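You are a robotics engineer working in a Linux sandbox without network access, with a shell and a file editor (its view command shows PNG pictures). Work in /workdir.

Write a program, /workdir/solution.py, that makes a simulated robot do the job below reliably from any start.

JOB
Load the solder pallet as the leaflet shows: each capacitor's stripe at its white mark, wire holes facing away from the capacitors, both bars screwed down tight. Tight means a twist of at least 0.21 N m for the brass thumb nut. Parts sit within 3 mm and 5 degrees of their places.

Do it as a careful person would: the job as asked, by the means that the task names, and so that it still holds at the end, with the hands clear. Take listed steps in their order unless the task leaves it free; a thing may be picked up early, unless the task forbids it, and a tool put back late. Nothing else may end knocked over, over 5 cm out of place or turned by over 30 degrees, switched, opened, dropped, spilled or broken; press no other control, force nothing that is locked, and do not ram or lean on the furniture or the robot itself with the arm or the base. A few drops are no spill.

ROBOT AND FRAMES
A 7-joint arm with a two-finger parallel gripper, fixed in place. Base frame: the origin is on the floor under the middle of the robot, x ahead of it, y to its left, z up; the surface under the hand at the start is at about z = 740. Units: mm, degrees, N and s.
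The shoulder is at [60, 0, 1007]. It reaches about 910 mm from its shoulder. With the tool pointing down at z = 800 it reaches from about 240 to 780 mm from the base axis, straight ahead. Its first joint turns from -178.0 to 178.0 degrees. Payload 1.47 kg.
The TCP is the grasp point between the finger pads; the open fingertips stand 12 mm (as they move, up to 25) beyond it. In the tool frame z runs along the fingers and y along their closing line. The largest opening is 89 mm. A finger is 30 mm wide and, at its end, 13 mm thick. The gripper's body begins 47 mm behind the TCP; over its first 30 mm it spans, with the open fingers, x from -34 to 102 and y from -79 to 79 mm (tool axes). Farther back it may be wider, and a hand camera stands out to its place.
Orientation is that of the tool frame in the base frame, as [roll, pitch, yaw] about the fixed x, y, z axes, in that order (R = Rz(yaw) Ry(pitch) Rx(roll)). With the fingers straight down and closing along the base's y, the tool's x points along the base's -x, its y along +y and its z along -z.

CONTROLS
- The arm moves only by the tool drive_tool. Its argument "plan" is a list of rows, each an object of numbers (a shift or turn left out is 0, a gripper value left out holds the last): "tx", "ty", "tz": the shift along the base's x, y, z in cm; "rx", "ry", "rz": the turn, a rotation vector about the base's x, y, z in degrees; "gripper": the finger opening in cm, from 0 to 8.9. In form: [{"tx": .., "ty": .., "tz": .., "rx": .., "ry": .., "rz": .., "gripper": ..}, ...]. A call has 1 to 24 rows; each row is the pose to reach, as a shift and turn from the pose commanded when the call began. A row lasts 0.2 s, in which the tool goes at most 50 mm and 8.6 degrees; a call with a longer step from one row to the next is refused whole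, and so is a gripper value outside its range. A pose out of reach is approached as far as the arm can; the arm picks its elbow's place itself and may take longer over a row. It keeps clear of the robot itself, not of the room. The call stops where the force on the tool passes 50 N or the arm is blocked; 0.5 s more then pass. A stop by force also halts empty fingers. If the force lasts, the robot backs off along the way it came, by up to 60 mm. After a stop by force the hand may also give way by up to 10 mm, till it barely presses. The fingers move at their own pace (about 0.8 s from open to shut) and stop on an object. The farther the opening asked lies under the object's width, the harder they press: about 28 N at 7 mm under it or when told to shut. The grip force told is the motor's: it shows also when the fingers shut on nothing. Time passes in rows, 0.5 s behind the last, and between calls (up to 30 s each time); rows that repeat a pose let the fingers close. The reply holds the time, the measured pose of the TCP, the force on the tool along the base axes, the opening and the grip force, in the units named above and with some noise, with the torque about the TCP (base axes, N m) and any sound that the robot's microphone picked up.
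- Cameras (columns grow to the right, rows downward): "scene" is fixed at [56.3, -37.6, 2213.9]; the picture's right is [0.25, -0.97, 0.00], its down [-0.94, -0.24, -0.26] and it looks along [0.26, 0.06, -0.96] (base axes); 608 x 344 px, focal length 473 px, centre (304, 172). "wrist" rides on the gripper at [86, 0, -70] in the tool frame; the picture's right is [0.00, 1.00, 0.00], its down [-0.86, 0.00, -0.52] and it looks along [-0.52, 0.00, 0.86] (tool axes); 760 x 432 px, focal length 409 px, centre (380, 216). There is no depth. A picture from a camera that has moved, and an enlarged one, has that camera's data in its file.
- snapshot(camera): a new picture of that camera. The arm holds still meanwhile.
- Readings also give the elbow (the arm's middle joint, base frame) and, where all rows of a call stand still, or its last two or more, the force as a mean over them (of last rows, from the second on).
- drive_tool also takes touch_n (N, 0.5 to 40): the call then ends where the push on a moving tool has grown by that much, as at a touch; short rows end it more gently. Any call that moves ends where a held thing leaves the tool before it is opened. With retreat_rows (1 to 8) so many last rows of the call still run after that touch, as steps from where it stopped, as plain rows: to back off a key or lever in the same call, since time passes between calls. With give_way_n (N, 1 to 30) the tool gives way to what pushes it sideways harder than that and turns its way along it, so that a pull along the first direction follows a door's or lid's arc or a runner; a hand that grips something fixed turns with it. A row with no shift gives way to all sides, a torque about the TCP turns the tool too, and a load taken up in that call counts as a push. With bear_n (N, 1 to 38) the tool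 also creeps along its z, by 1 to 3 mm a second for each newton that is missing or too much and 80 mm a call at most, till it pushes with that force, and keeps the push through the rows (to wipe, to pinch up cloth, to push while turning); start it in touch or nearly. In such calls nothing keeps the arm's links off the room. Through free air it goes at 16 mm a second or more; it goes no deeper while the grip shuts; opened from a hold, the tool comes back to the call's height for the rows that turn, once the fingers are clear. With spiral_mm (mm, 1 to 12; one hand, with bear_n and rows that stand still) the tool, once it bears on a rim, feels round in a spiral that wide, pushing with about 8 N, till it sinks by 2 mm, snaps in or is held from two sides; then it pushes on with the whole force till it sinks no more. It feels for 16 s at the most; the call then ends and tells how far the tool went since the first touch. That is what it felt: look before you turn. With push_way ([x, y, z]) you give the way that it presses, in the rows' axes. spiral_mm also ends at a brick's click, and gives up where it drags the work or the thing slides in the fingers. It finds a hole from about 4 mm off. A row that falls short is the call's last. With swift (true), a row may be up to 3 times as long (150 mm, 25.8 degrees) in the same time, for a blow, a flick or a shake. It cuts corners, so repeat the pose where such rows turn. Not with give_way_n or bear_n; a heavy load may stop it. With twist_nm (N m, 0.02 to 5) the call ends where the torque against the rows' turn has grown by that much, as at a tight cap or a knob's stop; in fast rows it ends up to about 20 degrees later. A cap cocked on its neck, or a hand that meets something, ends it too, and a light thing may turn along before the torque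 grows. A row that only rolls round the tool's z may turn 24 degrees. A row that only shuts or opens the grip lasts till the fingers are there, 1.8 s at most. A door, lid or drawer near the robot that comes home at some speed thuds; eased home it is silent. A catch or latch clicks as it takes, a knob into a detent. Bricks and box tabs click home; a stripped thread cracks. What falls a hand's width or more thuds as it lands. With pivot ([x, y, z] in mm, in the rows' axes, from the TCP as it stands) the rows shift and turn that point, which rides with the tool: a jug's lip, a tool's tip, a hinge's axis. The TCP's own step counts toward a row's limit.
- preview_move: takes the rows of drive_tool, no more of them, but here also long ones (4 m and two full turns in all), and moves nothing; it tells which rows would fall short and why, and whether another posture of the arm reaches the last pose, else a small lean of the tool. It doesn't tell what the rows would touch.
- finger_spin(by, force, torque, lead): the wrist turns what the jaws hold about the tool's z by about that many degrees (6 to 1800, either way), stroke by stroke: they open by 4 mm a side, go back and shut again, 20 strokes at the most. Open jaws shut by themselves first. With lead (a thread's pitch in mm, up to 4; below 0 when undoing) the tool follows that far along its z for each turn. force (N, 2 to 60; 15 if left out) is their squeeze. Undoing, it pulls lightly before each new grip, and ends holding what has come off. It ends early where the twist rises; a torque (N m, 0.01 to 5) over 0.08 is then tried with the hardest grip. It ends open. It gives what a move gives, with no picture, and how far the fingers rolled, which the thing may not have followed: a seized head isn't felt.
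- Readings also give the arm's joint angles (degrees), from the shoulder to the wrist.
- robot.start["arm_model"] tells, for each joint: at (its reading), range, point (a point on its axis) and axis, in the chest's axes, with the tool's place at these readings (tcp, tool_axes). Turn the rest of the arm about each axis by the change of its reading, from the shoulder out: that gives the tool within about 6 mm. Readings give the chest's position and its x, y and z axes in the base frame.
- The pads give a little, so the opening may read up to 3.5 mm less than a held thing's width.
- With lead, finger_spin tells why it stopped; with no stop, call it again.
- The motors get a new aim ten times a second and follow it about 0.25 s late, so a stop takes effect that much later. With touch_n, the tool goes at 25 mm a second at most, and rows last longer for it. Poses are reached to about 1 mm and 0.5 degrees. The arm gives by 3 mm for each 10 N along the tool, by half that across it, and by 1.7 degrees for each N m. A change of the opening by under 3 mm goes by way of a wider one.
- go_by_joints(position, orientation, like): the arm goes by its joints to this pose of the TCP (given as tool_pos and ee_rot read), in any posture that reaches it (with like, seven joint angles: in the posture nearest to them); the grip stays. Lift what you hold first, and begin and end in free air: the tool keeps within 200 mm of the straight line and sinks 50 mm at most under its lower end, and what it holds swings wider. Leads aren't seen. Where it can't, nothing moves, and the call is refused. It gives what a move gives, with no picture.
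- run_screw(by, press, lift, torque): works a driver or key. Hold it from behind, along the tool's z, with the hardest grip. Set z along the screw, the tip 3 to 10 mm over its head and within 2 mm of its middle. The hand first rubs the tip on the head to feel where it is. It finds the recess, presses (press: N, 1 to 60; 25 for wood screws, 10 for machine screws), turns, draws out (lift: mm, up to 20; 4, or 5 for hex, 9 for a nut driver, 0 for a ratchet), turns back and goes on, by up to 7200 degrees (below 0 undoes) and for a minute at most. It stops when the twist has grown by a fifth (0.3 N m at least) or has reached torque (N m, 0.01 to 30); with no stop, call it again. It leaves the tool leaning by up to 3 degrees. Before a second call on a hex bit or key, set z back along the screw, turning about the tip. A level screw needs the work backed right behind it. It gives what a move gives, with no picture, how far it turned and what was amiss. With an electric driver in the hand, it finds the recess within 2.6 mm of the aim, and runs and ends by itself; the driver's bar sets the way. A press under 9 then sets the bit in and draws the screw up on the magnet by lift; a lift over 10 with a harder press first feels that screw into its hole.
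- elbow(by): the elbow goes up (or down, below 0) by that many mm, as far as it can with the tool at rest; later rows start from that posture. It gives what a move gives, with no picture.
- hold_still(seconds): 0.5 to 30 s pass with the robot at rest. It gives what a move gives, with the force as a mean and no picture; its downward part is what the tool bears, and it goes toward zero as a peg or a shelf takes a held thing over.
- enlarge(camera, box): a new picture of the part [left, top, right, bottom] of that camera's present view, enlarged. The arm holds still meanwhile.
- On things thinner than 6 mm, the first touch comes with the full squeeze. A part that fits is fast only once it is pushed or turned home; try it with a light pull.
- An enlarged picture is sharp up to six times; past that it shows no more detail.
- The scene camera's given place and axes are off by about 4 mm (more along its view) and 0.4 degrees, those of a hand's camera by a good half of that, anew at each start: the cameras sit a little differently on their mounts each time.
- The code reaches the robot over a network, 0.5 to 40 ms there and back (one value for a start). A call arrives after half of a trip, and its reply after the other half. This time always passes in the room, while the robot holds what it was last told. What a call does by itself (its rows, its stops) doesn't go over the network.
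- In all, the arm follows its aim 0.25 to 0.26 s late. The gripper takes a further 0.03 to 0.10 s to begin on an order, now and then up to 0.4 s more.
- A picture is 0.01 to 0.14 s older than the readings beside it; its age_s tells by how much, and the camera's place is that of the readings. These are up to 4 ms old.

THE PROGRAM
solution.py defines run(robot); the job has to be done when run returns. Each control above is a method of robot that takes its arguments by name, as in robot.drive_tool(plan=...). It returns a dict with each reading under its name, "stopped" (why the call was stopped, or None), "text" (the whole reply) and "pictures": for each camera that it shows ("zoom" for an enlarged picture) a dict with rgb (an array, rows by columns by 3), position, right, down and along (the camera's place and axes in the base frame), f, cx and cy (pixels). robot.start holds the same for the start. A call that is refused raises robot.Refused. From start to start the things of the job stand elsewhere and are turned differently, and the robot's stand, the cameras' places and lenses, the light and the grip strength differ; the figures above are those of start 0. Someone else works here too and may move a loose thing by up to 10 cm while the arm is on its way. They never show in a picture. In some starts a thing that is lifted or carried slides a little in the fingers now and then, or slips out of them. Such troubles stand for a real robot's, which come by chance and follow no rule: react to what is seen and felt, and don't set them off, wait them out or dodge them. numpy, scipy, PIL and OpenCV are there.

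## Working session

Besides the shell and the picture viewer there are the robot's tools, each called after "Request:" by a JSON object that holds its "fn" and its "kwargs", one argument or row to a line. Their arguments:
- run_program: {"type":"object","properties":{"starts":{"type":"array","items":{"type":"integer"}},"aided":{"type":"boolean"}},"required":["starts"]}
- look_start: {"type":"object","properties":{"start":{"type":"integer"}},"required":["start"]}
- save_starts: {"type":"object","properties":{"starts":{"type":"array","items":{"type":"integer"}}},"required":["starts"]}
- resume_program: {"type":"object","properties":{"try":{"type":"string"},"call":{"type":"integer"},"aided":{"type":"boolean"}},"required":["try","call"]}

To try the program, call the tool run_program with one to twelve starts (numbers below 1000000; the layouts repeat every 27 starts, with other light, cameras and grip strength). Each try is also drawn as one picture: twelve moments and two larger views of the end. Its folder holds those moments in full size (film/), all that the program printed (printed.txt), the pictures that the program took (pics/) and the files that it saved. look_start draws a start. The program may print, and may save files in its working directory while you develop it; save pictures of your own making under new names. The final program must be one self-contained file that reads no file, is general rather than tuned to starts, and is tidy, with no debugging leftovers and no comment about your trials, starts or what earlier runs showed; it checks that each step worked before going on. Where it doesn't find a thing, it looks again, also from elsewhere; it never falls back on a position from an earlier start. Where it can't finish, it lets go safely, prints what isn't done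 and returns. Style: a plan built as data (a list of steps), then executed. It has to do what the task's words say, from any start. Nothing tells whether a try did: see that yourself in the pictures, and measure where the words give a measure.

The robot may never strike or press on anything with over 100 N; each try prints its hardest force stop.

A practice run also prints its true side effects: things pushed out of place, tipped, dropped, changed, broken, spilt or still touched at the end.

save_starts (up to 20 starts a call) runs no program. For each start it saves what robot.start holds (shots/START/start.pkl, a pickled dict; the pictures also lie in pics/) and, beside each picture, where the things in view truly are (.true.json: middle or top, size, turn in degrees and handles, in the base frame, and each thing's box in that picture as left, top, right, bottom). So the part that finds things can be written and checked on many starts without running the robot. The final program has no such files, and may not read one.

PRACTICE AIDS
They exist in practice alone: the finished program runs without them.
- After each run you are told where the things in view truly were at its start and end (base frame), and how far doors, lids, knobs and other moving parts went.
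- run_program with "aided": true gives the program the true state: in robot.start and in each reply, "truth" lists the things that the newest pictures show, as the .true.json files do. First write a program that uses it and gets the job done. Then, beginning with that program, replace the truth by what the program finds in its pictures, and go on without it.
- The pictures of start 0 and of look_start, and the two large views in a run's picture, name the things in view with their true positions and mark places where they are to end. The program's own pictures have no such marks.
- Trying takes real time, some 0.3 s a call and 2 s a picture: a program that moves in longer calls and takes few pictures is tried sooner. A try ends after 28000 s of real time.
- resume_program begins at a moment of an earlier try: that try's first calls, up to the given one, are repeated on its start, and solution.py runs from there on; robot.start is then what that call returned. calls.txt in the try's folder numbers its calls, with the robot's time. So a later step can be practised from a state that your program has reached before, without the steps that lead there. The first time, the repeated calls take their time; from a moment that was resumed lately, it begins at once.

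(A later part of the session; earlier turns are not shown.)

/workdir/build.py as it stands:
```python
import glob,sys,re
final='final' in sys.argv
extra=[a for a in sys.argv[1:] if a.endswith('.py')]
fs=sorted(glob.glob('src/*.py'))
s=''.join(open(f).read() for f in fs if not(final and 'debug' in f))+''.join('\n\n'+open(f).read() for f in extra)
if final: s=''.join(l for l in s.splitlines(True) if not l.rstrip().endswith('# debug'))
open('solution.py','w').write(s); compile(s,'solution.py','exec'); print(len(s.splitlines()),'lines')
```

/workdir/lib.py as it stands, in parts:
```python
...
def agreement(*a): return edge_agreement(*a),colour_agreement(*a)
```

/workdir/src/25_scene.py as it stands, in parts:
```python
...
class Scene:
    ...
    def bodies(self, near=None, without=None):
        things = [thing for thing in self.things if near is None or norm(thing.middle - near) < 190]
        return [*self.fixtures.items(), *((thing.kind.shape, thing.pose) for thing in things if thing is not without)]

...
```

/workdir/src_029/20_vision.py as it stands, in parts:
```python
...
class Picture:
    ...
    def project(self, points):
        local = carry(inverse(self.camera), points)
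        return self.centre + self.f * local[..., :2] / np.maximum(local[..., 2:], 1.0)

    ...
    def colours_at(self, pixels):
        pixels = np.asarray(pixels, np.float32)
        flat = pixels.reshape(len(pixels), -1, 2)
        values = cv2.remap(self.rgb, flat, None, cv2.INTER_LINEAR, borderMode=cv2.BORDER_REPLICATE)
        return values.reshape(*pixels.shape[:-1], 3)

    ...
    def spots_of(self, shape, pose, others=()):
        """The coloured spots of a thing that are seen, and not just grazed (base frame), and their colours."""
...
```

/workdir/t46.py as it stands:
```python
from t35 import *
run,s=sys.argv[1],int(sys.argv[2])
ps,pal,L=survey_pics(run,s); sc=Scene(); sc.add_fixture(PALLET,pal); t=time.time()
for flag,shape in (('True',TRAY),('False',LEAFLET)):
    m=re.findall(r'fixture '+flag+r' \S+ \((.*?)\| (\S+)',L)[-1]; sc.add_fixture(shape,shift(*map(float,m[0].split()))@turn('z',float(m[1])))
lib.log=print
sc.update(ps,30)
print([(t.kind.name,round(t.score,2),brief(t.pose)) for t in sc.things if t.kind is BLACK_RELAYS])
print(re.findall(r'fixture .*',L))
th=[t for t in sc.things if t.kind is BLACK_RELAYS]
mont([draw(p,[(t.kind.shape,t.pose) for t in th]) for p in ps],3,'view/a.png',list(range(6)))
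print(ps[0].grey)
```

View /workdir/view/a.png

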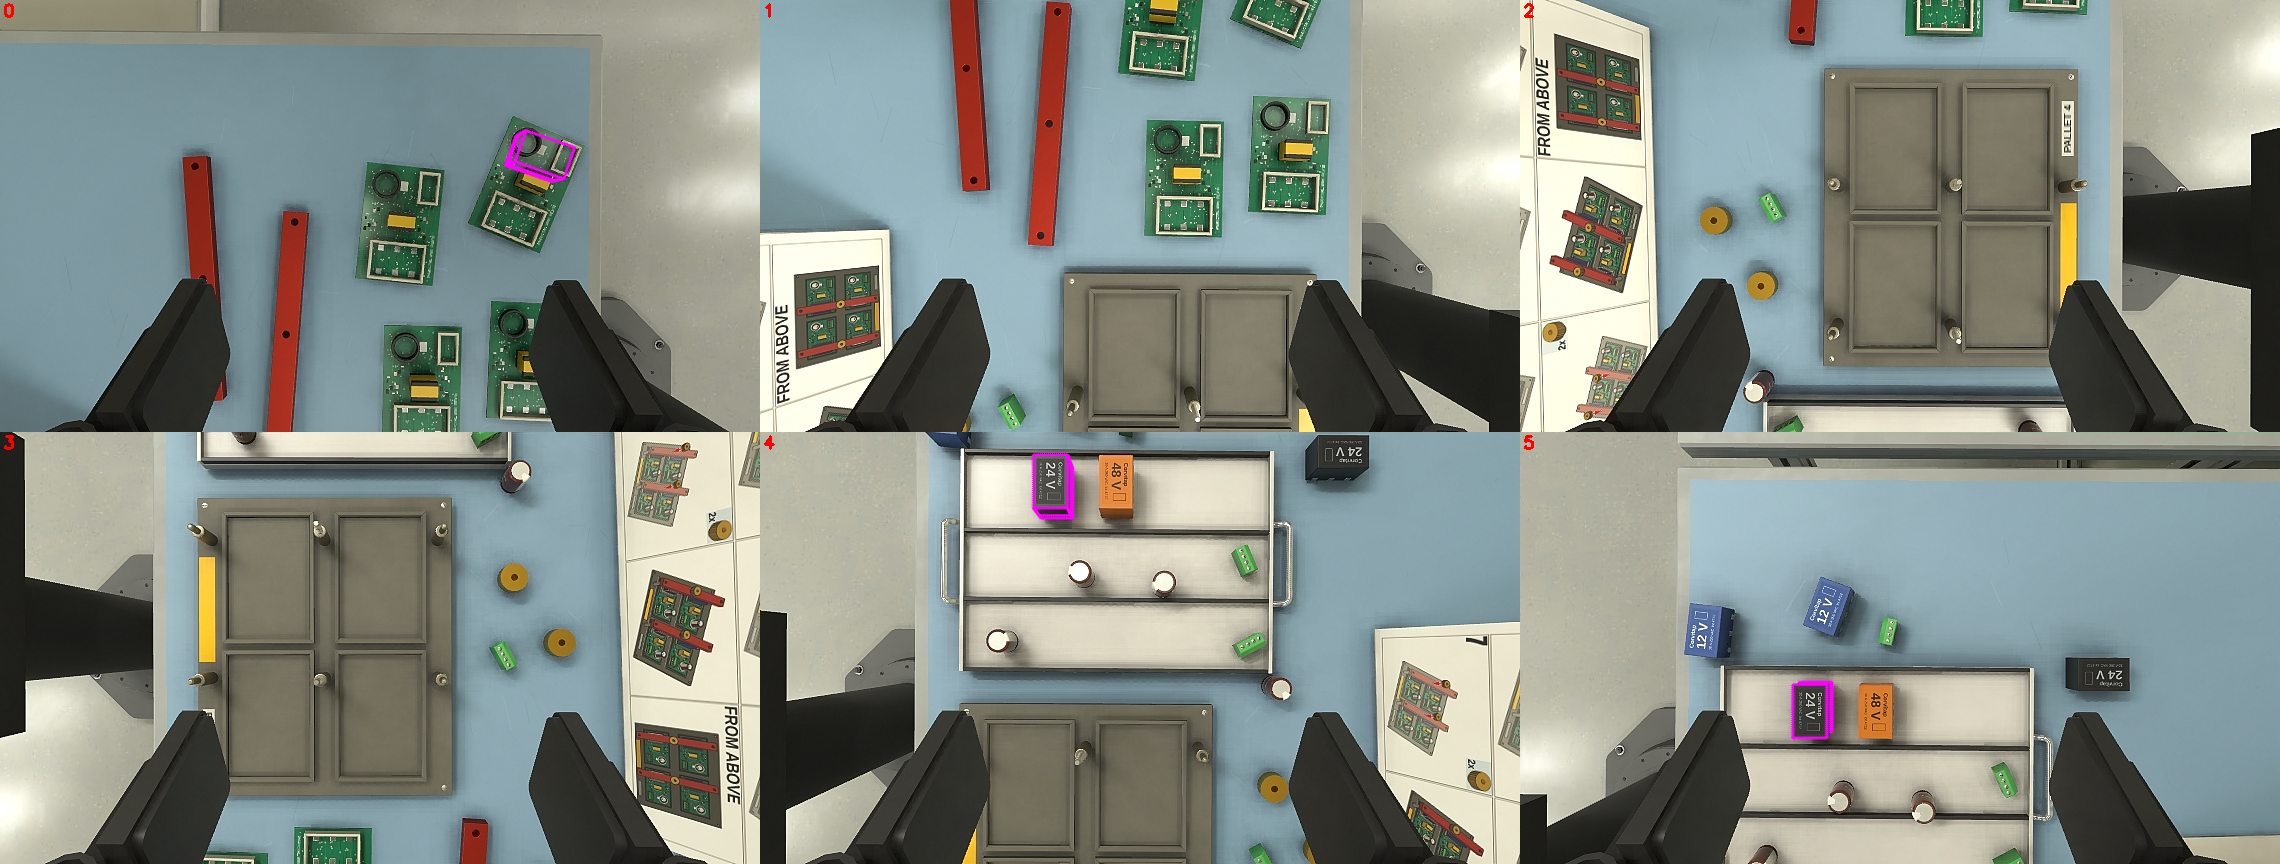

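```bash
cd /workdir && export OMP_NUM_THREADS=1 OPENBLAS_NUM_THREADS=1 && sed -n 1,200p src/20_vision.py; cat t9.py | head -30
```

```text
def finger_shape(gap):
    shape = Shape(50, -99)
    for side in (-1, 1):
        shape.box(0, side * (gap / 2 + 7.5), 33, 14.5, -45, fingertip(gap) + 0.5, False)
        shape.box(0, side * (gap / 2 + 16), 36, 30, -45, fingertip(gap) - 33, False)
    return shape


class Picture:
    """A picture with its camera's pose, and the hand as it stood when it was taken."""

    def __init__(self, data, tool, gap):
        self.rgb = cv2.GaussianBlur(np.asarray(data["rgb"], np.float32), (0, 0), 0.6)
        self.f, self.centre = data["f"], np.array([data["cx"], data["cy"]]) - 0.5
        self.told = shift(*data["position"])
        self.told[:3, :3] = Rotation.from_matrix(np.stack([data["right"], data["down"], data["along"]], 1)).as_matrix()
        self.reading, self.fingers = tool, finger_shape(gap)
        self.camera, self.tool = self.told, tool
        self.grey = np.full(3, 110.0)

    @property
    def eye(self):
        return self.camera[:3, 3]

    def project(self, points):
        local = carry(inverse(self.camera), points)
        return self.centre + self.f * local[..., :2] / np.maximum(local[..., 2:], 1.0)

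    def on_level(self, pixels, z):
        """The points at height z that these pixels show."""
        flat = (np.asarray(pixels, float) - self.centre) / self.f
        rays = np.concatenate([flat, np.ones_like(flat[..., :1])], -1) @ self.camera[:3, :3].T
        return self.eye + rays * (z - self.eye[2]) / rays[..., 2:]

    def scale(self, points):
        """Pixels for each mm at these points."""
        return self.f / np.maximum((np.asarray(points) - self.eye) @ self.camera[:3, 2], 1.0)

    def shows(self, points, others=()):
        """Which points lie in the picture, hidden by neither the fingers nor the other things."""
        if others is None:
            return np.ones(len(points), bool)
        pixels = self.project(points)
        seen = ((pixels > 3) & (pixels < np.array(self.rgb.shape[1::-1]) - 4)).all(1)
        for shape, pose in [(self.fingers, self.tool), *others]:
            back = inverse(pose)
            seen[seen] = ~shape.hides(carry(back, points[seen]), carry(back, self.eye), 0.3)
        return seen

    def clear_of(self, others):
        """A mask of the picture without the fingers and the other things."""
        mask = np.ones(self.rgb.shape[:2], np.float32)
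        for shape, pose in [(self.fingers, self.tool), *others]:
            for solid in (solid for solid in shape.solids if solid[:, 2].max() > shape.deck):
                pixels = self.project(carry(pose, solid)).clip(-2e4, 2e4)
                cv2.fillConvexPoly(mask, cv2.convexHull(np.rint(pixels).astype(np.int32)), 0)
        return cv2.erode(mask, np.ones((3, 3)))

    def colours_at(self, pixels):
        pixels = np.asarray(pixels, np.float32)
        flat = pixels.reshape(len(pixels), -1, 2)
        values = cv2.remap(self.rgb, flat, None, cv2.INTER_LINEAR, borderMode=cv2.BORDER_REPLICATE)
        return values.reshape(*pixels.shape[:-1], 3)

    def edges_of(self, shape, pose, others=()):
        """The visible edge points of a thing (base frame) and their normals in the picture."""
        eye = carry(inverse(pose), self.eye)
        points, tangents = shape.edges_from(eye)
        keep = ~shape.hides(points, eye)
        points, tangents = carry(pose, points[keep]), tangents[keep] @ pose[:3, :3].T
        along = self.project(points + tangents) - self.project(points)
        keep = self.shows(points, others) & (np.linalg.norm(along, axis=1) > 0.3 * self.scale(points))
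        return points[keep], unit(along[keep])[:, ::-1] * [-1, 1]

    def spots_of(self, shape, pose, others=()):
        """The coloured spots of a thing that are seen, and not just grazed (base frame), and their colours."""
        eye = carry(inverse(pose), self.eye)
        keep = ~shape.hides(shape.spots + 2 * unit(eye - shape.spots), eye, 0.5)
        points, colours = carry(pose, shape.spots[keep]), shape.colours[keep]
        keep = self.shows(points, others)
        return points[keep], colours[keep]


def steps_across(picture, points, normals, reach):
    """For each edge point the four plainest colour steps along its normal: offsets (mm), strengths."""
    scale = picture.scale(points)
    stride = max(0.7, reach * float(np.median(scale)) / 18)
    half = int(reach * np.median(scale) / stride) + 4
    offsets = np.arange(-half, half + 1) * stride
    along = np.clip(0.4 * scale, 1.0, 3.0)[:, None] * normals[:, ::-1] * [-1, 1]
    across = picture.project(points)[:, None] + offsets[:, None] * normals[:, None]
    profile = picture.colours_at(across[:, :, None] + np.linspace(-1, 1, 5)[:, None] * along[:, None, None]).mean(2)
    step = np.linalg.norm(profile[:, 2:] - profile[:, :-2], axis=2) / (2 * min(stride, 1.5))
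    step /= profile[:, 1:-1].mean(2) + 0.5 * picture.grey.mean()
    before, peak, after = step[:, :-2], step[:, 1:-1], step[:, 2:]
    place = offsets[2:-2] + stride * (0.5 * (after - before) / (2 * peak - before - after + 1e-9)).clip(-1, 1)
    strength = np.where((peak >= before) & (peak > after), peak ** 2 / (peak ** 2 + 0.035 ** 2), 0)
    best = np.argsort(-strength, 1)[:, :4]
    return np.take_along_axis(place, best, 1) / scale[:, None], np.take_along_axis(strength, best, 1)


def sight_normals(picture, points, normals):
    """The directions in the room in which a shift of a point moves it along its normal in the picture."""
    flat = (picture.project(points) - picture.centre) / picture.f
    return np.column_stack([normals, -(normals * flat).sum(1)]) @ picture.camera[:3, :3].T


def solve_steps(jacobian, offsets, strengths, start, spread, widths):
    """The change of the unknowns that lays the edges on the colour steps, narrowing in on them."""
    change = np.zeros(len(spread))
    prior = np.diag(1 / np.maximum(spread, 1e-4) ** 2)
    for width in widths:
        misses = offsets - (jacobian @ change)[:, None]
        weights = strengths * np.exp(-0.5 * (misses / width) ** 2)
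        weights /= weights.sum(1, keepdims=True) + 0.25
        weighted = jacobian.T / (8 * width ** 2)
        change += np.linalg.solve((weighted * weights.sum(1)) @ jacobian + prior,
                                  weighted @ (weights * misses).sum(1) - prior @ (start + change))
    return change


FLAT = (5, 5, 0, 0, 0, 10)
FREE = (5, 5, 5, 10, 10, 10)


def refine(shape, pose, pictures, spread=FLAT, axes=np.eye(3), reach=2.0, others=()):
    """Fits a pose to the edges; spread tells how far it may shift along and turn about the axes."""
    spread, total = np.array(spread, float), np.zeros(6)
    for reach in (reach, reach / 2, reach / 3):
        pivot = carry(pose, shape.middle)
        rows, finest = [], 0.12
        for picture in pictures:
            points, normals = picture.edges_of(shape, pose, others)
            if len(points) >= 8:
                sight = sight_normals(picture, points, normals)
                jacobian = np.hstack([sight @ axes, np.radians(np.cross(points - pivot, sight) @ axes)])
                rows.append((jacobian, *steps_across(picture, points, normals, reach)))
                finest = max(finest, 0.8 / picture.scale(pivot))
        if not rows:
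            break
        widths = np.geomspace(max(reach / 2, finest), max(reach / 5, finest), 8)
        change = solve_steps(*map(np.vstack, zip(*rows)), total, spread, widths)
        pose = shift(*axes @ change[:3]) @ turned_about(pose, pivot, axes @ change[3:])
        total += change
    return pose


def edge_agreement(shape, pose, pictures, others=()):
    """How well the pictures bear out a pose by its edges, 0 to 1."""
    edges = []
    for picture in pictures:
        points, normals = picture.edges_of(shape, pose, others)
        if len(points):
            width = np.maximum(0.4, 1.1 / picture.scale(points))[:, None]
            offsets, strengths = steps_across(picture, points, normals, 1.5 * float(width.mean()))
            edges.extend((strengths * np.exp(-0.5 * (offsets / width) ** 2)).max(1))
    return float(np.mean(edges)) if len(edges) > 15 else 0.0


def colour_agreement(shape, pose, pictures, others=()):
    spots = []
    for picture in pictures:
        points, colours = picture.spots_of(shape, pose, others)
        for colour in set(colours):
            spots.extend(likeness(picture.colours_at(picture.project(points[colours == colour])), colour, picture.grey))
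    return float(np.mean(spots)) if len(spots) > 3 else 0.0


def score_of(shape, pose, pictures, others=(), glare=0.0):
    """Edges and colours together; glare is the share of the colours that is taken on trust."""
    colours = colour_agreement(shape, pose, pictures, others)
    return edge_agreement(shape, pose, pictures, others) * (glare + (1 - glare) * colours)


def slide(shape, poses, picture, radius, grain, others=()):
    """Slides each pose up to radius over the picture, in steps of about grain, to where it matches best."""
    middle = carry(poses[0], shape.middle)
    zoom = min(1.0, 1 / (grain * picture.scale(middle)))
    span = int(radius * picture.scale(middle) * zoom) + 1
    outline = picture.project(np.vstack([carry(pose, np.vstack([shape.points, shape.spots])) for pose in poses]))
    size = np.array(picture.rgb.shape[1::-1])
    corner = np.floor(np.maximum(outline.min(0), -size) * zoom).astype(int) - span - 4
    extent = np.ceil(np.minimum(outline.max(0), 2 * size) * zoom).astype(int) + span + 5 - corner
    if extent.min() < 2 * span + 2:
        return [(0.0, None)] * len(poses)
    warp = np.array([[zoom, 0, -corner[0]], [0, zoom, -corner[1]]], float)
    smooth = cv2.GaussianBlur(picture.rgb, (0, 0), 0.4 / zoom) if zoom < 0.8 else picture.rgb
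    rgb = cv2.warpAffine(smooth, warp, tuple(map(int, extent)), borderMode=cv2.BORDER_REPLICATE)
    inside = cv2.warpAffine(picture.clear_of(others), warp, tuple(map(int, extent)))
    dx, dy = (cv2.Sobel(rgb, -1, *order) / 8 for order in ((1, 0), (0, 1)))
    light = (rgb.mean(2) + 0.5 * picture.grey.mean()) ** 2
    xx, xy, yy = ((a * b).sum(2) / light for a, b in ((dx, dx), (dx, dy), (dy, dy)))
    maps = {}
    for way in range(12):
        c, s = np.cos(way * np.pi / 12), np.sin(way * np.pi / 12)
        share = (c * c * xx + 2 * c * s * xy + s * s * yy) / (xx + yy + 1e-9)
        strength = (share ** 4 * (xx + yy) / (xx + yy + 0.05 ** 2)).astype(np.float32)
        maps[way] = (strength - 0.6 * cv2.GaussianBlur(strength, (0, 0), 3)) * inside
from lv import *
import re
def setup(run,s):
    d=f'runs/{run}_start{s}'; L=open(d+'/log.txt').read()
    m=re.search(r'^mount \[(.*?)\] \[(.*?)\] \[(.*?)\] \((.*?)\| (\S+)',L,re.M); v=[np.array(g.split(),float) for g in m.groups()]
    grey=np.array(re.findall(r'^pallet .*\[(.*?)\]$',L,re.M)[-1].split(),float)
    X=shift(*v[1])@spin(v[2]); P=pics_of(d)
    def pic(n,gap=88.5):
        p=load(P[n],X,gap,grey); p.camera=shift(*-v[0])@p.camera; p.tool=shift(*-v[0])@p.tool; return p
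    return pic,P,shift(*v[3])@turn('z',v[4][0]),L
if __name__=='__main__':
  ims=[]
  for s in (44,49):
    pic,P,pal,L=setup('018',s)
    m=re.findall(r'fixture False \S+ \((.*?)\| (\S+)',L)[-1]; T=shift(*map(float,m[0].split()))@turn('z',float(m[1]))@turn('x',60)
    u,v=np.meshgrid(np.arange(-220,220,.6),np.arange(200,-10,-.6)); pts=carry(T,np.stack([u,v,0*u],-1))
    best=np.zeros(u.shape+(3,),np.float32)
    for n in list(P)[2:6]:
        p=pic(n); ok=p.shows(pts.reshape(-1,3)).reshape(u.shape); c=p.colours_at(p.project(pts)); best[ok]=c[ok]
    im=best[:,:,::-1].astype(np.uint8).copy()
    for x in range(-200,201,50): cv2.putText(im,str(x),(int((x+220)/.6)-10,345),0,.4,(255,0,255)); cv2.line(im,(int((x+220)/.6),325),(int((x+220)/.6),335),(255,0,255))
    for y in range(0,200,25): cv2.putText(im,'-'+str(y),(0,int((200-y)/.6)+4),0,.4,(255,0,255))
    ims.append(im)
  cv2.imwrite('view/a.png',np.hstack(ims))
```

```bash
cd /workdir && export OMP_NUM_THREADS=1 OPENBLAS_NUM_THREADS=1 && cat >> t46.py <<'E'
for t in th:
    others=sc.bodies(t.middle,t)
    for i,p in enumerate(ps):
        pts,col=p.spots_of(t.kind.shape,t.pose,others)
        if len(pts):
            c=p.colours_at(p.project(pts)); b=(c*np.array([1.04,1,.88])/p.grey).astype(np.float32)
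            h=cv2.cvtColor(b[None],cv2.COLOR_RGB2HSV)[0]
            print(i,len(pts),len(t.kind.shape.spots),set(col),agreement(t.kind.shape,t.pose,[p],others),np.percentile(h,(10,50,90),axis=0).round(2).T.tolist())
E
python t46.py 029 197 | tail -4; grep -n "def relay_shape" -A22 src/15_models.py
```

```text
[122.07 117.26  98.81]
4 14 48 {np.str_('black')} (0.8696951625185444, 0.875493586063385) [[28.78, 37.23, 48.92], [0.02, 0.04, 0.12], [0.31, 0.68, 0.89]]
5 10 48 {np.str_('black')} (0.8131738171283216, 1.0) [[35.83, 40.9, 52.62], [0.03, 0.03, 0.05], [0.46, 0.5, 0.54]]
0 10 48 {np.str_('black')} (0.6145916917165567, 0.8001758456230164) [[99.05, 134.7, 140.28], [0.15, 0.18, 0.24], [0.51, 0.74, 0.95]]
85:def relay_shape(colour):
86-    shape = Shape(2)
87-    shape.box(0, 0, 31.6, 49.6, 0, 29.6)
88-    shape.outline(corners(0, 0, 31.7, 49.7, 8.7))
89-    for side in (-1, 1):
90-        shape.markings_on((side, 0, 0), [corners(3.3, y, 6.6, 4.9, 15.9 * side)[:, ::-1] for y in RELAY_PINS])
91-        shape.markings_on(-UP, [corners(11.9 * side, y, 8, 4.9, 0) for y in RELAY_PINS])
92-    for angle, height in ((0, 14.8), (90, 15.8), (180, 14.8), (270, 15.8)):
93-        face = np.vstack([patch(0, 0, 24, 17, height, 2, 2), patch(0, 0, 24, 45, height, 3, 2)])
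94-        shape.paint(colour, carry(shift(z=14.8) @ turn("y", angle), face))
95-    shape.paint(colour, np.vstack([patch(0, 0, 16, 49.6, z, 2, 2) for z in (6.8, 22.8)]))
96-    return shape
97-
98-
99-def capacitor_shape():
100-    """The stripe is on the side of -y."""
101-    shape = Shape(1.5)
102-    shape.tube(0, 0, 10.95, 0, 28.9)
103-    shape.solid(circle(0, 0, 10, 28, 12), circle(0, 0, 10, 30, 12))
104-    for radius, z in ((10.85, 0.85), (11, 5.2), (10.95, 28.9), (10, 29.9), (8.5, 30)):
105-        shape.ring(0, 0, radius, z)
106-    shape.paint("pale", circle(0, 0, 2.5, 30, 3))
107-    shape.paint("metal", circle(0, 0, 6, 30, 8))
```

```bash
cd /workdir && python build.py && python chk.py | grep -v "unused local"; df -h . | tail -1
```

```text
2162 lines
unused {'_pickle', 'run'}
unused methods set()
/dev/vda        252G  7.1G   75G   9% /
```

Request:
{"fn": "run_program", "kwargs": {
  "starts": [207,208,209,210,211,212,213,214,215,216,217,219]
}}

```text
start 207: the program ran to its end; ended at 1268 s after 617 calls; force stops 0; side effects: none; picture: runs/030_start207/film.png
truly, at the start (base frame, mm): small circuit board middle [370.0, -408.0, 753.0], turned -70.0 degrees; small circuit board middle [375.0, -143.0, 753.0], turned 1.0 degrees; small circuit board middle [491.0, -357.0, 753.0], turned -95.0 degrees; small circuit board middle [492.0, -170.0, 753.0], turned -87.0 degrees; blue power relay middle [517.0, 520.0, 755.0], turned -93.0 degrees; blue power relay middle [585.0, 440.0, 767.0], turned 89.0 degrees; black power relay middle [435.0, 520.0, 755.0], turned 21.0 degrees; black power relay middle [706.0, 400.0, 755.0], turned 91.0 degrees; capacitor middle [597.0, 356.0, 767.0], turned -69.0 degrees; capacitor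 middle [527.0, 297.0, 767.0], turned 94.0 degrees; capacitor middle [443.0, 355.0, 767.0], turned 167.0 degrees; capacitor middle [320.0, 341.0, 755.0], turned -104.0 degrees; terminal block middle [732.0, 311.0, 750.0], turned -7.0 degrees; terminal block middle [608.0, 402.0, 762.0], turned -1.0 degrees; terminal block middle [419.0, 299.0, 762.0], turned -20.0 degrees; terminal block middle [608.0, 499.0, 750.0], turned -52.0 degrees
truly, at the end (base frame, mm): small circuit board middle [420.0, 1.0, 764.0], turned -90.0 degrees; small circuit board middle [533.0, 139.0, 764.0], turned -90.0 degrees; small circuit board middle [421.0, 138.0, 764.0], turned -90.0 degrees; small circuit board middle [533.0, 2.0, 764.0], turned -90.0 degrees; blue power relay middle [533.0, 40.0, 768.0], turned 90.0 degrees; blue power relay middle [532.0, 177.0, 768.0], turned -90.0 degrees; black power relay middle [420.0, 39.0, 768.0], turned -90.0 degrees; black power relay middle [421.0, 176.0, 768.0], turned -90.0 degrees; capacitor middle [439.0, 99.0, 768.0], turned -89.0 degrees; capacitor middle [551.0, 100.0, 768.0], turned -90.0 degrees; capacitor middle [552.0, -37.0, 768.0], turned -89.0 degrees; capacitor middle [439.0, -39.0, 768.0], turned -90.0 degrees; terminal block middle [508.0, -37.0, 763.0], turned -90.0 degrees; terminal block middle [396.0, 100.0, 763.0], turned -90.0 degrees; terminal block middle [508.0, 100.0, 763.0], turned -90.0 degrees; terminal block middle [396.0, -39.0, 763.0], turned -90.0 degrees

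start 208: the program ran to its end; ended at 1385 s after 690 calls; force stops 0; side effects: none; picture: runs/030_start208/film.png
truly, at the start (base frame, mm): small circuit board middle [435.0, -326.0, 753.0], turned -104.0 degrees; small circuit board middle [417.0, -149.0, 753.0], turned -171.0 degrees; small circuit board middle [564.0, -350.0, 753.0], turned 97.0 degrees; small circuit board middle [557.0, -180.0, 753.0], turned -87.0 degrees; blue power relay middle [365.0, 322.0, 755.0], turned 13.0 degrees; blue power relay middle [711.0, 511.0, 755.0], turned -102.0 degrees; black power relay middle [647.0, 523.0, 755.0], turned -8.0 degrees; black power relay middle [790.0, 405.0, 755.0], turned 140.0 degrees; capacitor middle [607.0, 348.0, 767.0], turned 42.0 degrees; capacitor middle [583.0, 284.0, 767.0], turned 56.0 degrees; capacitor middle [527.0, 351.0, 767.0], turned -32.0 degrees; capacitor middle [437.0, 350.0, 767.0], turned 14.0 degrees; terminal block middle [467.0, 437.0, 762.0], turned -1.0 degrees; terminal block middle [425.0, 277.0, 762.0], turned -176.0 degrees; terminal block middle [741.0, 238.0, 750.0], turned 132.0 degrees; terminal block middle [746.0, 171.0, 750.0], turned 27.0 degrees
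truly, at the end (base frame, mm): small circuit board middle [471.0, 140.0, 764.0], turned -90.0 degrees; small circuit board middle [583.0, 139.0, 764.0], turned -91.0 degrees; small circuit board middle [470.0, 1.0, 764.0], turned -90.0 degrees; small circuit board middle [583.0, 1.0, 764.0], turned -90.0 degrees; blue power relay middle [583.0, 177.0, 768.0], turned -91.0 degrees; blue power relay middle [582.0, 39.0, 768.0], turned 90.0 degrees; black power relay middle [470.0, 39.0, 768.0], turned -91.0 degrees; black power relay middle [472.0, 178.0, 768.0], turned -90.0 degrees; capacitor middle [490.0, 100.0, 768.0], turned -90.0 degrees; capacitor middle [601.0, 100.0, 768.0], turned -91.0 degrees; capacitor middle [601.0, -38.0, 768.0], turned -91.0 degrees; capacitor middle [488.0, -37.0, 768.0], turned -90.0 degrees; terminal block middle [445.0, -38.0, 763.0], turned -90.0 degrees; terminal block middle [557.0, 101.0, 763.0], turned -91.0 degrees; terminal block middle [447.0, 101.0, 763.0], turned -90.0 degrees; terminal block middle [558.0, -38.0, 763.0], turned -90.0 degrees

start 209: the program ran to its end; ended at 1530 s after 799 calls; force stops 0; side effects: none; picture: runs/030_start209/film.png
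truly, at the start (base frame, mm): small circuit board middle [366.0, -356.0, 753.0], turned -82.0 degrees; small circuit board middle [376.0, -173.0, 753.0], turned -79.0 degrees; small circuit board middle [485.0, -332.0, 753.0], turned -96.0 degrees; small circuit board middle [491.0, -164.0, 753.0], turned -88.0 degrees; blue power relay middle [454.0, 509.0, 755.0], turned 17.0 degrees; blue power relay middle [622.0, 414.0, 767.0], turned -85.0 degrees; black power relay middle [713.0, 433.0, 755.0], turned -156.0 degrees; black power relay middle [628.0, 494.0, 755.0], turned 63.0 degrees; capacitor middle [594.0, 278.0, 767.0], turned 43.0 degrees; capacitor middle [559.0, 352.0, 767.0], turned -124.0 degrees; capacitor middle [405.0, 417.0, 767.0], turned 65.0 degrees; capacitor middle [345.0, 426.0, 755.0], turned 124.0 degrees; terminal block middle [318.0, 319.0, 750.0], turned -55.0 degrees; terminal block middle [434.0, 332.0, 762.0], turned -89.0 degrees; terminal block middle [657.0, 33.0, 750.0], turned 33.0 degrees; terminal block middle [692.0, 515.0, 750.0], turned -54.0 degrees
truly, at the end (base frame, mm): small circuit board middle [421.0, 1.0, 764.0], turned -90.0 degrees; small circuit board middle [533.0, 2.0, 764.0], turned -90.0 degrees; small circuit board middle [421.0, 139.0, 764.0], turned -90.0 degrees; small circuit board middle [533.0, 139.0, 764.0], turned -90.0 degrees; blue power relay middle [534.0, 40.0, 768.0], turned -90.0 degrees; blue power relay middle [534.0, 177.0, 768.0], turned 90.0 degrees; black power relay middle [421.0, 178.0, 768.0], turned 90.0 degrees; black power relay middle [421.0, 40.0, 768.0], turned -90.0 degrees; capacitor middle [551.0, 101.0, 768.0], turned -90.0 degrees; capacitor middle [551.0, -37.0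, 768.0], turned -90.0 degrees; capacitor middle [439.0, 101.0, 768.0], turned -89.0 degrees; capacitor middle [440.0, -37.0, 768.0], turned -90.0 degrees; terminal block middle [396.0, 101.0, 763.0], turned -90.0 degrees; terminal block middle [508.0, -37.0, 763.0], turned -90.0 degrees; terminal block middle [508.0, 100.0, 763.0], turned -90.0 degrees; terminal block middle [396.0, -37.0, 763.0], turned -90.0 degrees

start 210: the program ran to its end; ended at 1214 s after 574 calls; force stops 0; side effects: none; picture: runs/030_start210/film.png
truly, at the start (base frame, mm): small circuit board middle [385.0, -417.0, 753.0], turned -85.0 degrees; small circuit board middle [363.0, -272.0, 753.0], turned 3.0 degrees; small circuit board middle [498.0, -415.0, 753.0], turned -89.0 degrees; small circuit board middle [497.0, -259.0, 753.0], turned -88.0 degrees; blue power relay middle [414.0, 257.0, 767.0], turned -159.0 degrees; blue power relay middle [745.0, 228.0, 755.0], turned -3.0 degrees; black power relay middle [461.0, 429.0, 755.0], turned -42.0 degrees; black power relay middle [616.0, 184.0, 767.0], turned 71.0 degrees; capacitor middle [639.0, 133.0, 755.0], turned -34.0 degrees; capacitor middle [568.0, 267.0, 767.0], turned -18.0 degrees; capacitor middle [470.0, 272.0, 767.0], turned 143.0 degrees; capacitor middle [436.0, 199.0, 767.0], turned 114.0 degrees; terminal block middle [327.0, 409.0, 750.0], turned 150.0 degrees; terminal block middle [328.0, 292.0, 750.0], turned -174.0 degrees; terminal block middle [566.0, 325.0, 762.0], turned 176.0 degrees; terminal block middle [655.0, 264.0, 762.0], turned 31.0 degrees
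truly, at the end (base frame, mm): small circuit board middle [420.0, -98.0, 764.0], turned -90.0 degrees; small circuit board middle [533.0, -99.0, 764.0], turned -90.0 degrees; small circuit board middle [421.0, 39.0, 764.0], turned -90.0 degrees; small circuit board middle [533.0, 40.0, 764.0], turned -90.0 degrees; blue power relay middle [534.0, 78.0, 768.0], turned 90.0 degrees; blue power relay middle [533.0, -61.0, 768.0], turned 89.0 degrees; black power relay middle [421.0, -60.0, 768.0], turned 90.0 degrees; black power relay middle [422.0, 77.0, 768.0], turned -90.0 degrees; capacitor middle [552.0, 0.0, 768.0], turned -90.0 degrees; capacitor middle [438.0, -137.0, 768.0], turned -89.0 degrees; capacitor middle [439.0, -1.0, 768.0], turned -90.0 degrees; capacitor middle [550.0, -137.0, 768.0], turned -90.0 degrees; terminal block middle [395.0, -137.0, 763.0], turned -90.0 degrees; terminal block middle [508.0, -137.0, 763.0], turned -90.0 degrees; terminal block middle [396.0, 0.0, 763.0], turned -90.0 degrees; terminal block middle [509.0, 1.0, 763.0], turned -90.0 degrees

start 211: the program ran to its end; ended at 1585 s after 810 calls; force stops 0; side effects: none; picture: runs/030_start211/film.png
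truly, at the start (base frame, mm): small circuit board middle [481.0, -559.0, 753.0], turned -8.0 degrees; small circuit board middle [432.0, -291.0, 753.0], turned -98.0 degrees; small circuit board middle [544.0, -418.0, 753.0], turned -93.0 degrees; small circuit board middle [542.0, -270.0, 753.0], turned -87.0 degrees; blue power relay middle [751.0, 329.0, 755.0], turned 150.0 degrees; blue power relay middle [370.0, 377.0, 755.0], turned 3.0 degrees; black power relay middle [472.0, 408.0, 755.0], turned -21.0 degrees; black power relay middle [697.0, 123.0, 755.0], turned -36.0 degrees; capacitor middle [610.0, 258.0, 767.0], turned 153.0 degrees; capacitor middle [579.0, 137.0, 755.0], turned -121.0 degrees; capacitor middle [531.0, 261.0, 767.0], turned -30.0 degrees; capacitor middle [507.0, 200.0, 767.0], turned -142.0 degrees; terminal block middle [695.0, 317.0, 762.0], turned 62.0 degrees; terminal block middle [734.0, 190.0, 750.0], turned 95.0 degrees; terminal block middle [723.0, 51.0, 750.0], turned 80.0 degrees; terminal block middle [449.0, 279.0, 762.0], turned 88.0 degrees
truly, at the end (base frame, mm): small circuit board middle [471.0, -99.0, 764.0], turned -90.0 degrees; small circuit board middle [583.0, -98.0, 764.0], turned -90.0 degrees; small circuit board middle [470.0, 39.0, 764.0], turned -90.0 degrees; small circuit board middle [584.0, 40.0, 764.0], turned -90.0 degrees; blue power relay middle [584.0, 78.0, 768.0], turned -90.0 degrees; blue power relay middle [584.0, -60.0, 768.0], turned -90.0 degrees; black power relay middle [471.0, -61.0, 768.0], turned 90.0 degrees; black power relay middle [470.0, 77.0, 768.0], turned -91.0 degrees; capacitor middle [488.0, 0.0, 768.0], turned -90.0 degrees; capacitor middle [490.0, -138.0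, 768.0], turned -90.0 degrees; capacitor middle [602.0, -137.0, 768.0], turned -90.0 degrees; capacitor middle [602.0, 1.0, 768.0], turned -90.0 degrees; terminal block middle [447.0, -138.0, 763.0], turned -90.0 degrees; terminal block middle [559.0, -137.0, 763.0], turned -90.0 degrees; terminal block middle [559.0, 0.0, 763.0], turned -90.0 degrees; terminal block middle [445.0, 0.0, 763.0], turned -89.0 degrees

start 212: the program ran to its end; ended at 1274 s after 590 calls; force stops 0; side effects: none; picture: runs/030_start212/film.png
truly, at the start (base frame, mm): small circuit board middle [330.0, -366.0, 753.0], turned -91.0 degrees; small circuit board middle [311.0, -209.0, 753.0], turned -96.0 degrees; small circuit board middle [451.0, -389.0, 753.0], turned -102.0 degrees; small circuit board middle [444.0, -239.0, 753.0], turned -102.0 degrees; blue power relay middle [515.0, 457.0, 755.0], turned -152.0 degrees; blue power relay middle [439.0, 244.0, 767.0], turned -15.0 degrees; black power relay middle [281.0, 421.0, 755.0], turned -18.0 degrees; black power relay middle [432.0, 468.0, 755.0], turned -172.0 degrees; capacitor middle [636.0, 208.0, 755.0], turned -86.0 degrees; capacitor middle [592.0, 305.0, 767.0], turned -74.0 degrees; capacitor middle [547.0, 293.0, 767.0], turned -89.0 degrees; capacitor middle [370.0, 311.0, 767.0], turned -100.0 degrees; terminal block middle [585.0, 159.0, 750.0], turned -46.0 degrees; terminal block middle [375.0, 460.0, 750.0], turned -55.0 degrees; terminal block middle [577.0, 480.0, 750.0], turned -105.0 degrees; terminal block middle [348.0, 388.0, 762.0], turned 43.0 degrees
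truly, at the end (base frame, mm): small circuit board middle [371.0, 89.0, 764.0], turned -90.0 degrees; small circuit board middle [483.0, -49.0, 764.0], turned -90.0 degrees; small circuit board middle [371.0, -49.0, 764.0], turned -90.0 degrees; small circuit board middle [483.0, 90.0, 764.0], turned -90.0 degrees; blue power relay middle [484.0, -11.0, 768.0], turned 90.0 degrees; blue power relay middle [483.0, 128.0, 768.0], turned 90.0 degrees; black power relay middle [372.0, 127.0, 768.0], turned 90.0 degrees; black power relay middle [371.0, -11.0, 768.0], turned 90.0 degrees; capacitor middle [501.0, 51.0, 768.0], turned -89.0 degrees; capacitor middle [389.0, -88.0, 768.0], turned -90.0 degrees; capacitor middle [390.0, 51.0, 768.0], turned -89.0 degrees; capacitor middle [501.0, -89.0, 768.0], turned -90.0 degrees; terminal block middle [458.0, 51.0, 763.0], turned -90.0 degrees; terminal block middle [347.0, 51.0, 763.0], turned -90.0 degrees; terminal block middle [346.0, -89.0, 763.0], turned -90.0 degrees; terminal block middle [458.0, -88.0, 763.0], turned -90.0 degrees

start 213: the program ran to its end; ended at 1327 s after 615 calls; force stops 0; side effects: none; picture: runs/030_start213/film.png
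truly, at the start (base frame, mm): small circuit board middle [451.0, -446.0, 753.0], turned 34.0 degrees; small circuit board middle [384.0, -170.0, 753.0], turned -81.0 degrees; small circuit board middle [807.0, -260.0, 753.0], turned 125.0 degrees; small circuit board middle [493.0, -192.0, 753.0], turned -85.0 degrees; blue power relay middle [500.0, 520.0, 755.0], turned 8.0 degrees; blue power relay middle [438.0, 496.0, 755.0], turned -2.0 degrees; black power relay middle [695.0, 489.0, 755.0], turned 104.0 degrees; black power relay middle [417.0, 284.0, 767.0], turned 122.0 degrees; capacitor middle [565.0, 454.0, 767.0], turned 13.0 degrees; capacitor middle [540.0, 355.0, 767.0], turned -126.0 degrees; capacitor middle [479.0, 356.0, 767.0], turned -31.0 degrees; capacitor middle [372.0, 375.0, 767.0], turned -37.0 degrees; terminal block middle [338.0, 262.0, 750.0], turned 42.0 degrees; terminal block middle [531.0, 294.0, 762.0], turned -58.0 degrees; terminal block middle [325.0, 469.0, 750.0], turned 69.0 degrees; terminal block middle [705.0, 89.0, 750.0], turned -10.0 degrees
truly, at the end (base frame, mm): small circuit board middle [421.0, 1.0, 764.0], turned -90.0 degrees; small circuit board middle [533.0, 139.0, 764.0], turned -90.0 degrees; small circuit board middle [421.0, 138.0, 764.0], turned -90.0 degrees; small circuit board middle [533.0, 1.0, 764.0], turned -90.0 degrees; blue power relay middle [533.0, 39.0, 768.0], turned -90.0 degrees; blue power relay middle [533.0, 177.0, 768.0], turned 90.0 degrees; black power relay middle [421.0, 39.0, 768.0], turned -90.0 degrees; black power relay middle [420.0, 176.0, 768.0], turned -90.0 degrees; capacitor middle [439.0, -38.0, 768.0], turned -91.0 degrees; capacitor middle [551.0, -38.0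, 768.0], turned -89.0 degrees; capacitor middle [552.0, 100.0, 768.0], turned -90.0 degrees; capacitor middle [439.0, 100.0, 768.0], turned -90.0 degrees; terminal block middle [395.0, -38.0, 763.0], turned -90.0 degrees; terminal block middle [508.0, -38.0, 763.0], turned -90.0 degrees; terminal block middle [396.0, 99.0, 763.0], turned -89.0 degrees; terminal block middle [509.0, 100.0, 763.0], turned -90.0 degrees

start 214: the program ran to its end; ended at 1400 s after 667 calls; force stops 0; side effects: none; picture: runs/030_start214/film.png
truly, at the start (base frame, mm): small circuit board middle [339.0, -348.0, 753.0], turned -93.0 degrees; small circuit board middle [334.0, -170.0, 753.0], turned -85.0 degrees; small circuit board middle [445.0, -354.0, 753.0], turned -90.0 degrees; small circuit board middle [444.0, -181.0, 753.0], turned -86.0 degrees; blue power relay middle [374.0, 526.0, 755.0], turned 131.0 degrees; blue power relay middle [660.0, 442.0, 755.0], turned -86.0 degrees; black power relay middle [375.0, 349.0, 767.0], turned 149.0 degrees; black power relay middle [544.0, 417.0, 767.0], turned -10.0 degrees; capacitor middle [555.0, 337.0, 767.0], turned 35.0 degrees; capacitor middle [501.0, 353.0, 767.0], turned -124.0 degrees; capacitor middle [433.0, 298.0, 767.0], turned 24.0 degrees; capacitor middle [301.0, 282.0, 755.0], turned -99.0 degrees; terminal block middle [578.0, 60.0, 750.0], turned 94.0 degrees; terminal block middle [263.0, -5.0, 750.0], turned -39.0 degrees; terminal block middle [641.0, 286.0, 750.0], turned -13.0 degrees; terminal block middle [651.0, 67.0, 750.0], turned 26.0 degrees
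truly, at the end (base frame, mm): small circuit board middle [372.0, 1.0, 764.0], turned -90.0 degrees; small circuit board middle [483.0, 0.0, 764.0], turned -90.0 degrees; small circuit board middle [371.0, 139.0, 764.0], turned -90.0 degrees; small circuit board middle [483.0, 139.0, 764.0], turned -90.0 degrees; blue power relay middle [484.0, 39.0, 768.0], turned -90.0 degrees; blue power relay middle [483.0, 177.0, 768.0], turned 90.0 degrees; black power relay middle [371.0, 177.0, 768.0], turned 91.0 degrees; black power relay middle [372.0, 39.0, 768.0], turned 90.0 degrees; capacitor middle [389.0, -37.0, 768.0], turned -89.0 degrees; capacitor middle [390.0, 100.0, 768.0], turned -90.0 degrees; capacitor middle [501.0, 101.0, 768.0], turned -90.0 degrees; capacitor middle [501.0, -39.0, 768.0], turned -90.0 degrees; terminal block middle [458.0, 101.0, 763.0], turned -89.0 degrees; terminal block middle [459.0, -39.0, 763.0], turned -90.0 degrees; terminal block middle [347.0, -38.0, 763.0], turned -90.0 degrees; terminal block middle [347.0, 100.0, 763.0], turned -90.0 degrees

start 215: the program ran to its end; ended at 1447 s after 694 calls; force stops 0; side effects: none; picture: runs/030_start215/film.png
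truly, at the start (base frame, mm): small circuit board middle [386.0, -449.0, 753.0], turned -94.0 degrees; small circuit board middle [377.0, -280.0, 753.0], turned -90.0 degrees; small circuit board middle [497.0, -450.0, 753.0], turned -91.0 degrees; small circuit board middle [482.0, -262.0, 753.0], turned -84.0 degrees; blue power relay middle [306.0, 185.0, 755.0], turned -81.0 degrees; blue power relay middle [683.0, 383.0, 755.0], turned -105.0 degrees; black power relay middle [565.0, 415.0, 755.0], turned 169.0 degrees; black power relay middle [485.0, 413.0, 755.0], turned 57.0 degrees; capacitor middle [628.0, 203.0, 767.0], turned 175.0 degrees; capacitor middle [490.0, 189.0, 767.0], turned 83.0 degrees; capacitor middle [437.0, 245.0, 767.0], turned -30.0 degrees; capacitor middle [378.0, 242.0, 767.0], turned -81.0 degrees; terminal block middle [514.0, 253.0, 762.0], turned -20.0 degrees; terminal block middle [563.0, 200.0, 762.0], turned -40.0 degrees; terminal block middle [365.0, 342.0, 762.0], turned -142.0 degrees; terminal block middle [620.0, 398.0, 750.0], turned -159.0 degrees
truly, at the end (base frame, mm): small circuit board middle [421.0, -99.0, 764.0], turned -90.0 degrees; small circuit board middle [533.0, -99.0, 764.0], turned -90.0 degrees; small circuit board middle [421.0, 39.0, 764.0], turned -90.0 degrees; small circuit board middle [532.0, 39.0, 764.0], turned -90.0 degrees; blue power relay middle [533.0, 77.0, 768.0], turned 90.0 degrees; blue power relay middle [533.0, -62.0, 768.0], turned 90.0 degrees; black power relay middle [421.0, -61.0, 768.0], turned -90.0 degrees; black power relay middle [421.0, 77.0, 768.0], turned -90.0 degrees; capacitor middle [552.0, -139.0, 768.0], turned -90.0 degrees; capacitor middle [551.0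, 0.0, 768.0], turned -89.0 degrees; capacitor middle [439.0, -1.0, 768.0], turned -90.0 degrees; capacitor middle [439.0, -137.0, 768.0], turned -90.0 degrees; terminal block middle [509.0, -139.0, 763.0], turned -90.0 degrees; terminal block middle [508.0, 0.0, 763.0], turned -90.0 degrees; terminal block middle [395.0, 0.0, 763.0], turned -90.0 degrees; terminal block middle [397.0, -138.0, 763.0], turned -89.0 degrees

start 216: the program ran to its end; ended at 1282 s after 625 calls; force stops 0; side effects: none; picture: runs/030_start216/film.png
truly, at the start (base frame, mm): small circuit board middle [371.0, -371.0, 753.0], turned -74.0 degrees; small circuit board middle [401.0, -216.0, 753.0], turned -98.0 degrees; small circuit board middle [497.0, -423.0, 753.0], turned -99.0 degrees; small circuit board middle [511.0, -223.0, 753.0], turned 86.0 degrees; blue power relay middle [669.0, 437.0, 755.0], turned 100.0 degrees; blue power relay middle [405.0, 469.0, 755.0], turned -66.0 degrees; black power relay middle [319.0, 387.0, 755.0], turned -26.0 degrees; black power relay middle [451.0, 306.0, 767.0], turned 33.0 degrees; capacitor middle [597.0, 303.0, 767.0], turned -70.0 degrees; capacitor middle [577.0, 220.0, 767.0], turned -147.0 degrees; capacitor middle [518.0, 290.0, 767.0], turned 82.0 degrees; capacitor middle [368.0, 243.0, 767.0], turned -49.0 degrees; terminal block middle [478.0, 471.0, 750.0], turned -164.0 degrees; terminal block middle [642.0, -7.0, 750.0], turned 77.0 degrees; terminal block middle [660.0, 41.0, 750.0], turned -140.0 degrees; terminal block middle [544.0, 473.0, 750.0], turned -173.0 degrees
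truly, at the end (base frame, mm): small circuit board middle [420.0, 90.0, 764.0], turned -90.0 degrees; small circuit board middle [533.0, -49.0, 764.0], turned -90.0 degrees; small circuit board middle [421.0, -49.0, 764.0], turned -90.0 degrees; small circuit board middle [533.0, 90.0, 764.0], turned -90.0 degrees; blue power relay middle [533.0, -11.0, 768.0], turned -90.0 degrees; blue power relay middle [533.0, 127.0, 768.0], turned 89.0 degrees; black power relay middle [421.0, -11.0, 768.0], turned 90.0 degrees; black power relay middle [420.0, 127.0, 768.0], turned -90.0 degrees; capacitor middle [438.0, -88.0, 768.0], turned -90.0 degrees; capacitor middle [550.0, 51.0, 768.0], turned -90.0 degrees; capacitor middle [438.0, 51.0, 768.0], turned -89.0 degrees; capacitor middle [551.0, -88.0, 768.0], turned -90.0 degrees; terminal block middle [395.0, 51.0, 763.0], turned -90.0 degrees; terminal block middle [508.0, 51.0, 763.0], turned -90.0 degrees; terminal block middle [508.0, -88.0, 763.0], turned -90.0 degrees; terminal block middle [395.0, -88.0, 763.0], turned -90.0 degrees

start 217: the program ran to its end; ended at 1353 s after 648 calls; force stops 0; side effects: none; picture: runs/030_start217/film.png
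truly, at the start (base frame, mm): small circuit board middle [414.0, -513.0, 753.0], turned 101.0 degrees; small circuit board middle [422.0, -289.0, 753.0], turned -97.0 degrees; small circuit board middle [528.0, -436.0, 753.0], turned 93.0 degrees; small circuit board middle [848.0, -340.0, 753.0], turned -95.0 degrees; blue power relay middle [363.0, 358.0, 755.0], turned -5.0 degrees; blue power relay middle [513.0, 433.0, 755.0], turned 125.0 degrees; black power relay middle [665.0, 431.0, 755.0], turned -154.0 degrees; black power relay middle [668.0, 349.0, 767.0], turned 80.0 degrees; capacitor middle [760.0, 327.0, 755.0], turned -116.0 degrees; capacitor middle [576.0, 263.0, 767.0], turned -127.0 degrees; capacitor middle [507.0, 343.0, 767.0], turned 88.0 degrees; capacitor middle [487.0, 278.0, 767.0], turned -155.0 degrees; terminal block middle [695.0, 48.0, 750.0], turned -170.0 degrees; terminal block middle [458.0, 358.0, 762.0], turned -151.0 degrees; terminal block middle [706.0, 112.0, 750.0], turned -53.0 degrees; terminal block middle [744.0, -65.0, 750.0], turned 59.0 degrees
truly, at the end (base frame, mm): small circuit board middle [471.0, -99.0, 764.0], turned -90.0 degrees; small circuit board middle [583.0, 39.0, 764.0], turned -91.0 degrees; small circuit board middle [582.0, -100.0, 764.0], turned -90.0 degrees; small circuit board middle [470.0, 39.0, 764.0], turned -90.0 degrees; blue power relay middle [583.0, 77.0, 768.0], turned -91.0 degrees; blue power relay middle [582.0, -62.0, 768.0], turned -90.0 degrees; black power relay middle [471.0, -61.0, 768.0], turned 90.0 degrees; black power relay middle [470.0, 77.0, 768.0], turned -90.0 degrees; capacitor middle [489.0, -138.0, 768.0], turned -90.0 degrees; capacitor middle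 [600.0, 0.0, 768.0], turned -90.0 degrees; capacitor middle [489.0, 1.0, 768.0], turned -90.0 degrees; capacitor middle [600.0, -139.0, 768.0], turned -90.0 degrees; terminal block middle [557.0, 0.0, 763.0], turned -91.0 degrees; terminal block middle [446.0, -139.0, 763.0], turned -90.0 degrees; terminal block middle [446.0, 0.0, 763.0], turned -91.0 degrees; terminal block middle [557.0, -139.0, 763.0], turned -90.0 degrees

start 219: the program ran to its end; ended at 1282 s after 624 calls; force stops 0; side effects: none; picture: runs/030_start219/film.png
truly, at the start (base frame, mm): small circuit board middle [366.0, -437.0, 753.0], turned -93.0 degrees; small circuit board middle [376.0, -219.0, 753.0], turned -102.0 degrees; small circuit board middle [541.0, -366.0, 753.0], turned -88.0 degrees; small circuit board middle [538.0, -168.0, 753.0], turned -91.0 degrees; blue power relay middle [414.0, 426.0, 767.0], turned -85.0 degrees; blue power relay middle [734.0, 331.0, 755.0], turned -140.0 degrees; black power relay middle [326.0, 473.0, 755.0], turned 177.0 degrees; black power relay middle [534.0, 532.0, 755.0], turned 20.0 degrees; capacitor middle [604.0, 270.0, 767.0], turned -26.0 degrees; capacitor middle [522.0, 233.0, 756.0], turned -68.0 degrees; capacitor middle [481.0, 361.0, 767.0], turned -30.0 degrees; capacitor middle [408.0, 275.0, 767.0], turned -89.0 degrees; terminal block middle [649.0, 187.0, 750.0], turned 23.0 degrees; terminal block middle [465.0, 510.0, 750.0], turned 24.0 degrees; terminal block middle [634.0, 509.0, 750.0], turned 152.0 degrees; terminal block middle [324.0, 302.0, 750.0], turned 35.0 degrees
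truly, at the end (base frame, mm): small circuit board middle [420.0, 2.0, 764.0], turned -90.0 degrees; small circuit board middle [533.0, 2.0, 764.0], turned -90.0 degrees; small circuit board middle [421.0, 139.0, 764.0], turned -90.0 degrees; small circuit board middle [533.0, 139.0, 764.0], turned -90.0 degrees; blue power relay middle [532.0, 177.0, 768.0], turned 90.0 degrees; blue power relay middle [533.0, 40.0, 768.0], turned 90.0 degrees; black power relay middle [421.0, 178.0, 768.0], turned -90.0 degrees; black power relay middle [421.0, 39.0, 768.0], turned 90.0 degrees; capacitor middle [551.0, -37.0, 768.0], turned -90.0 degrees; capacitor middle [438.0, -37.0, 768.0], turned -91.0 degrees; capacitor middle [439.0, 100.0, 768.0], turned -90.0 degrees; capacitor middle [551.0, 100.0, 768.0], turned -90.0 degrees; terminal block middle [508.0, 100.0, 763.0], turned -90.0 degrees; terminal block middle [396.0, 101.0, 763.0], turned -89.0 degrees; terminal block middle [395.0, -37.0, 763.0], turned -91.0 degrees; terminal block middle [509.0, -37.0, 763.0], turned -90.0 degrees
```

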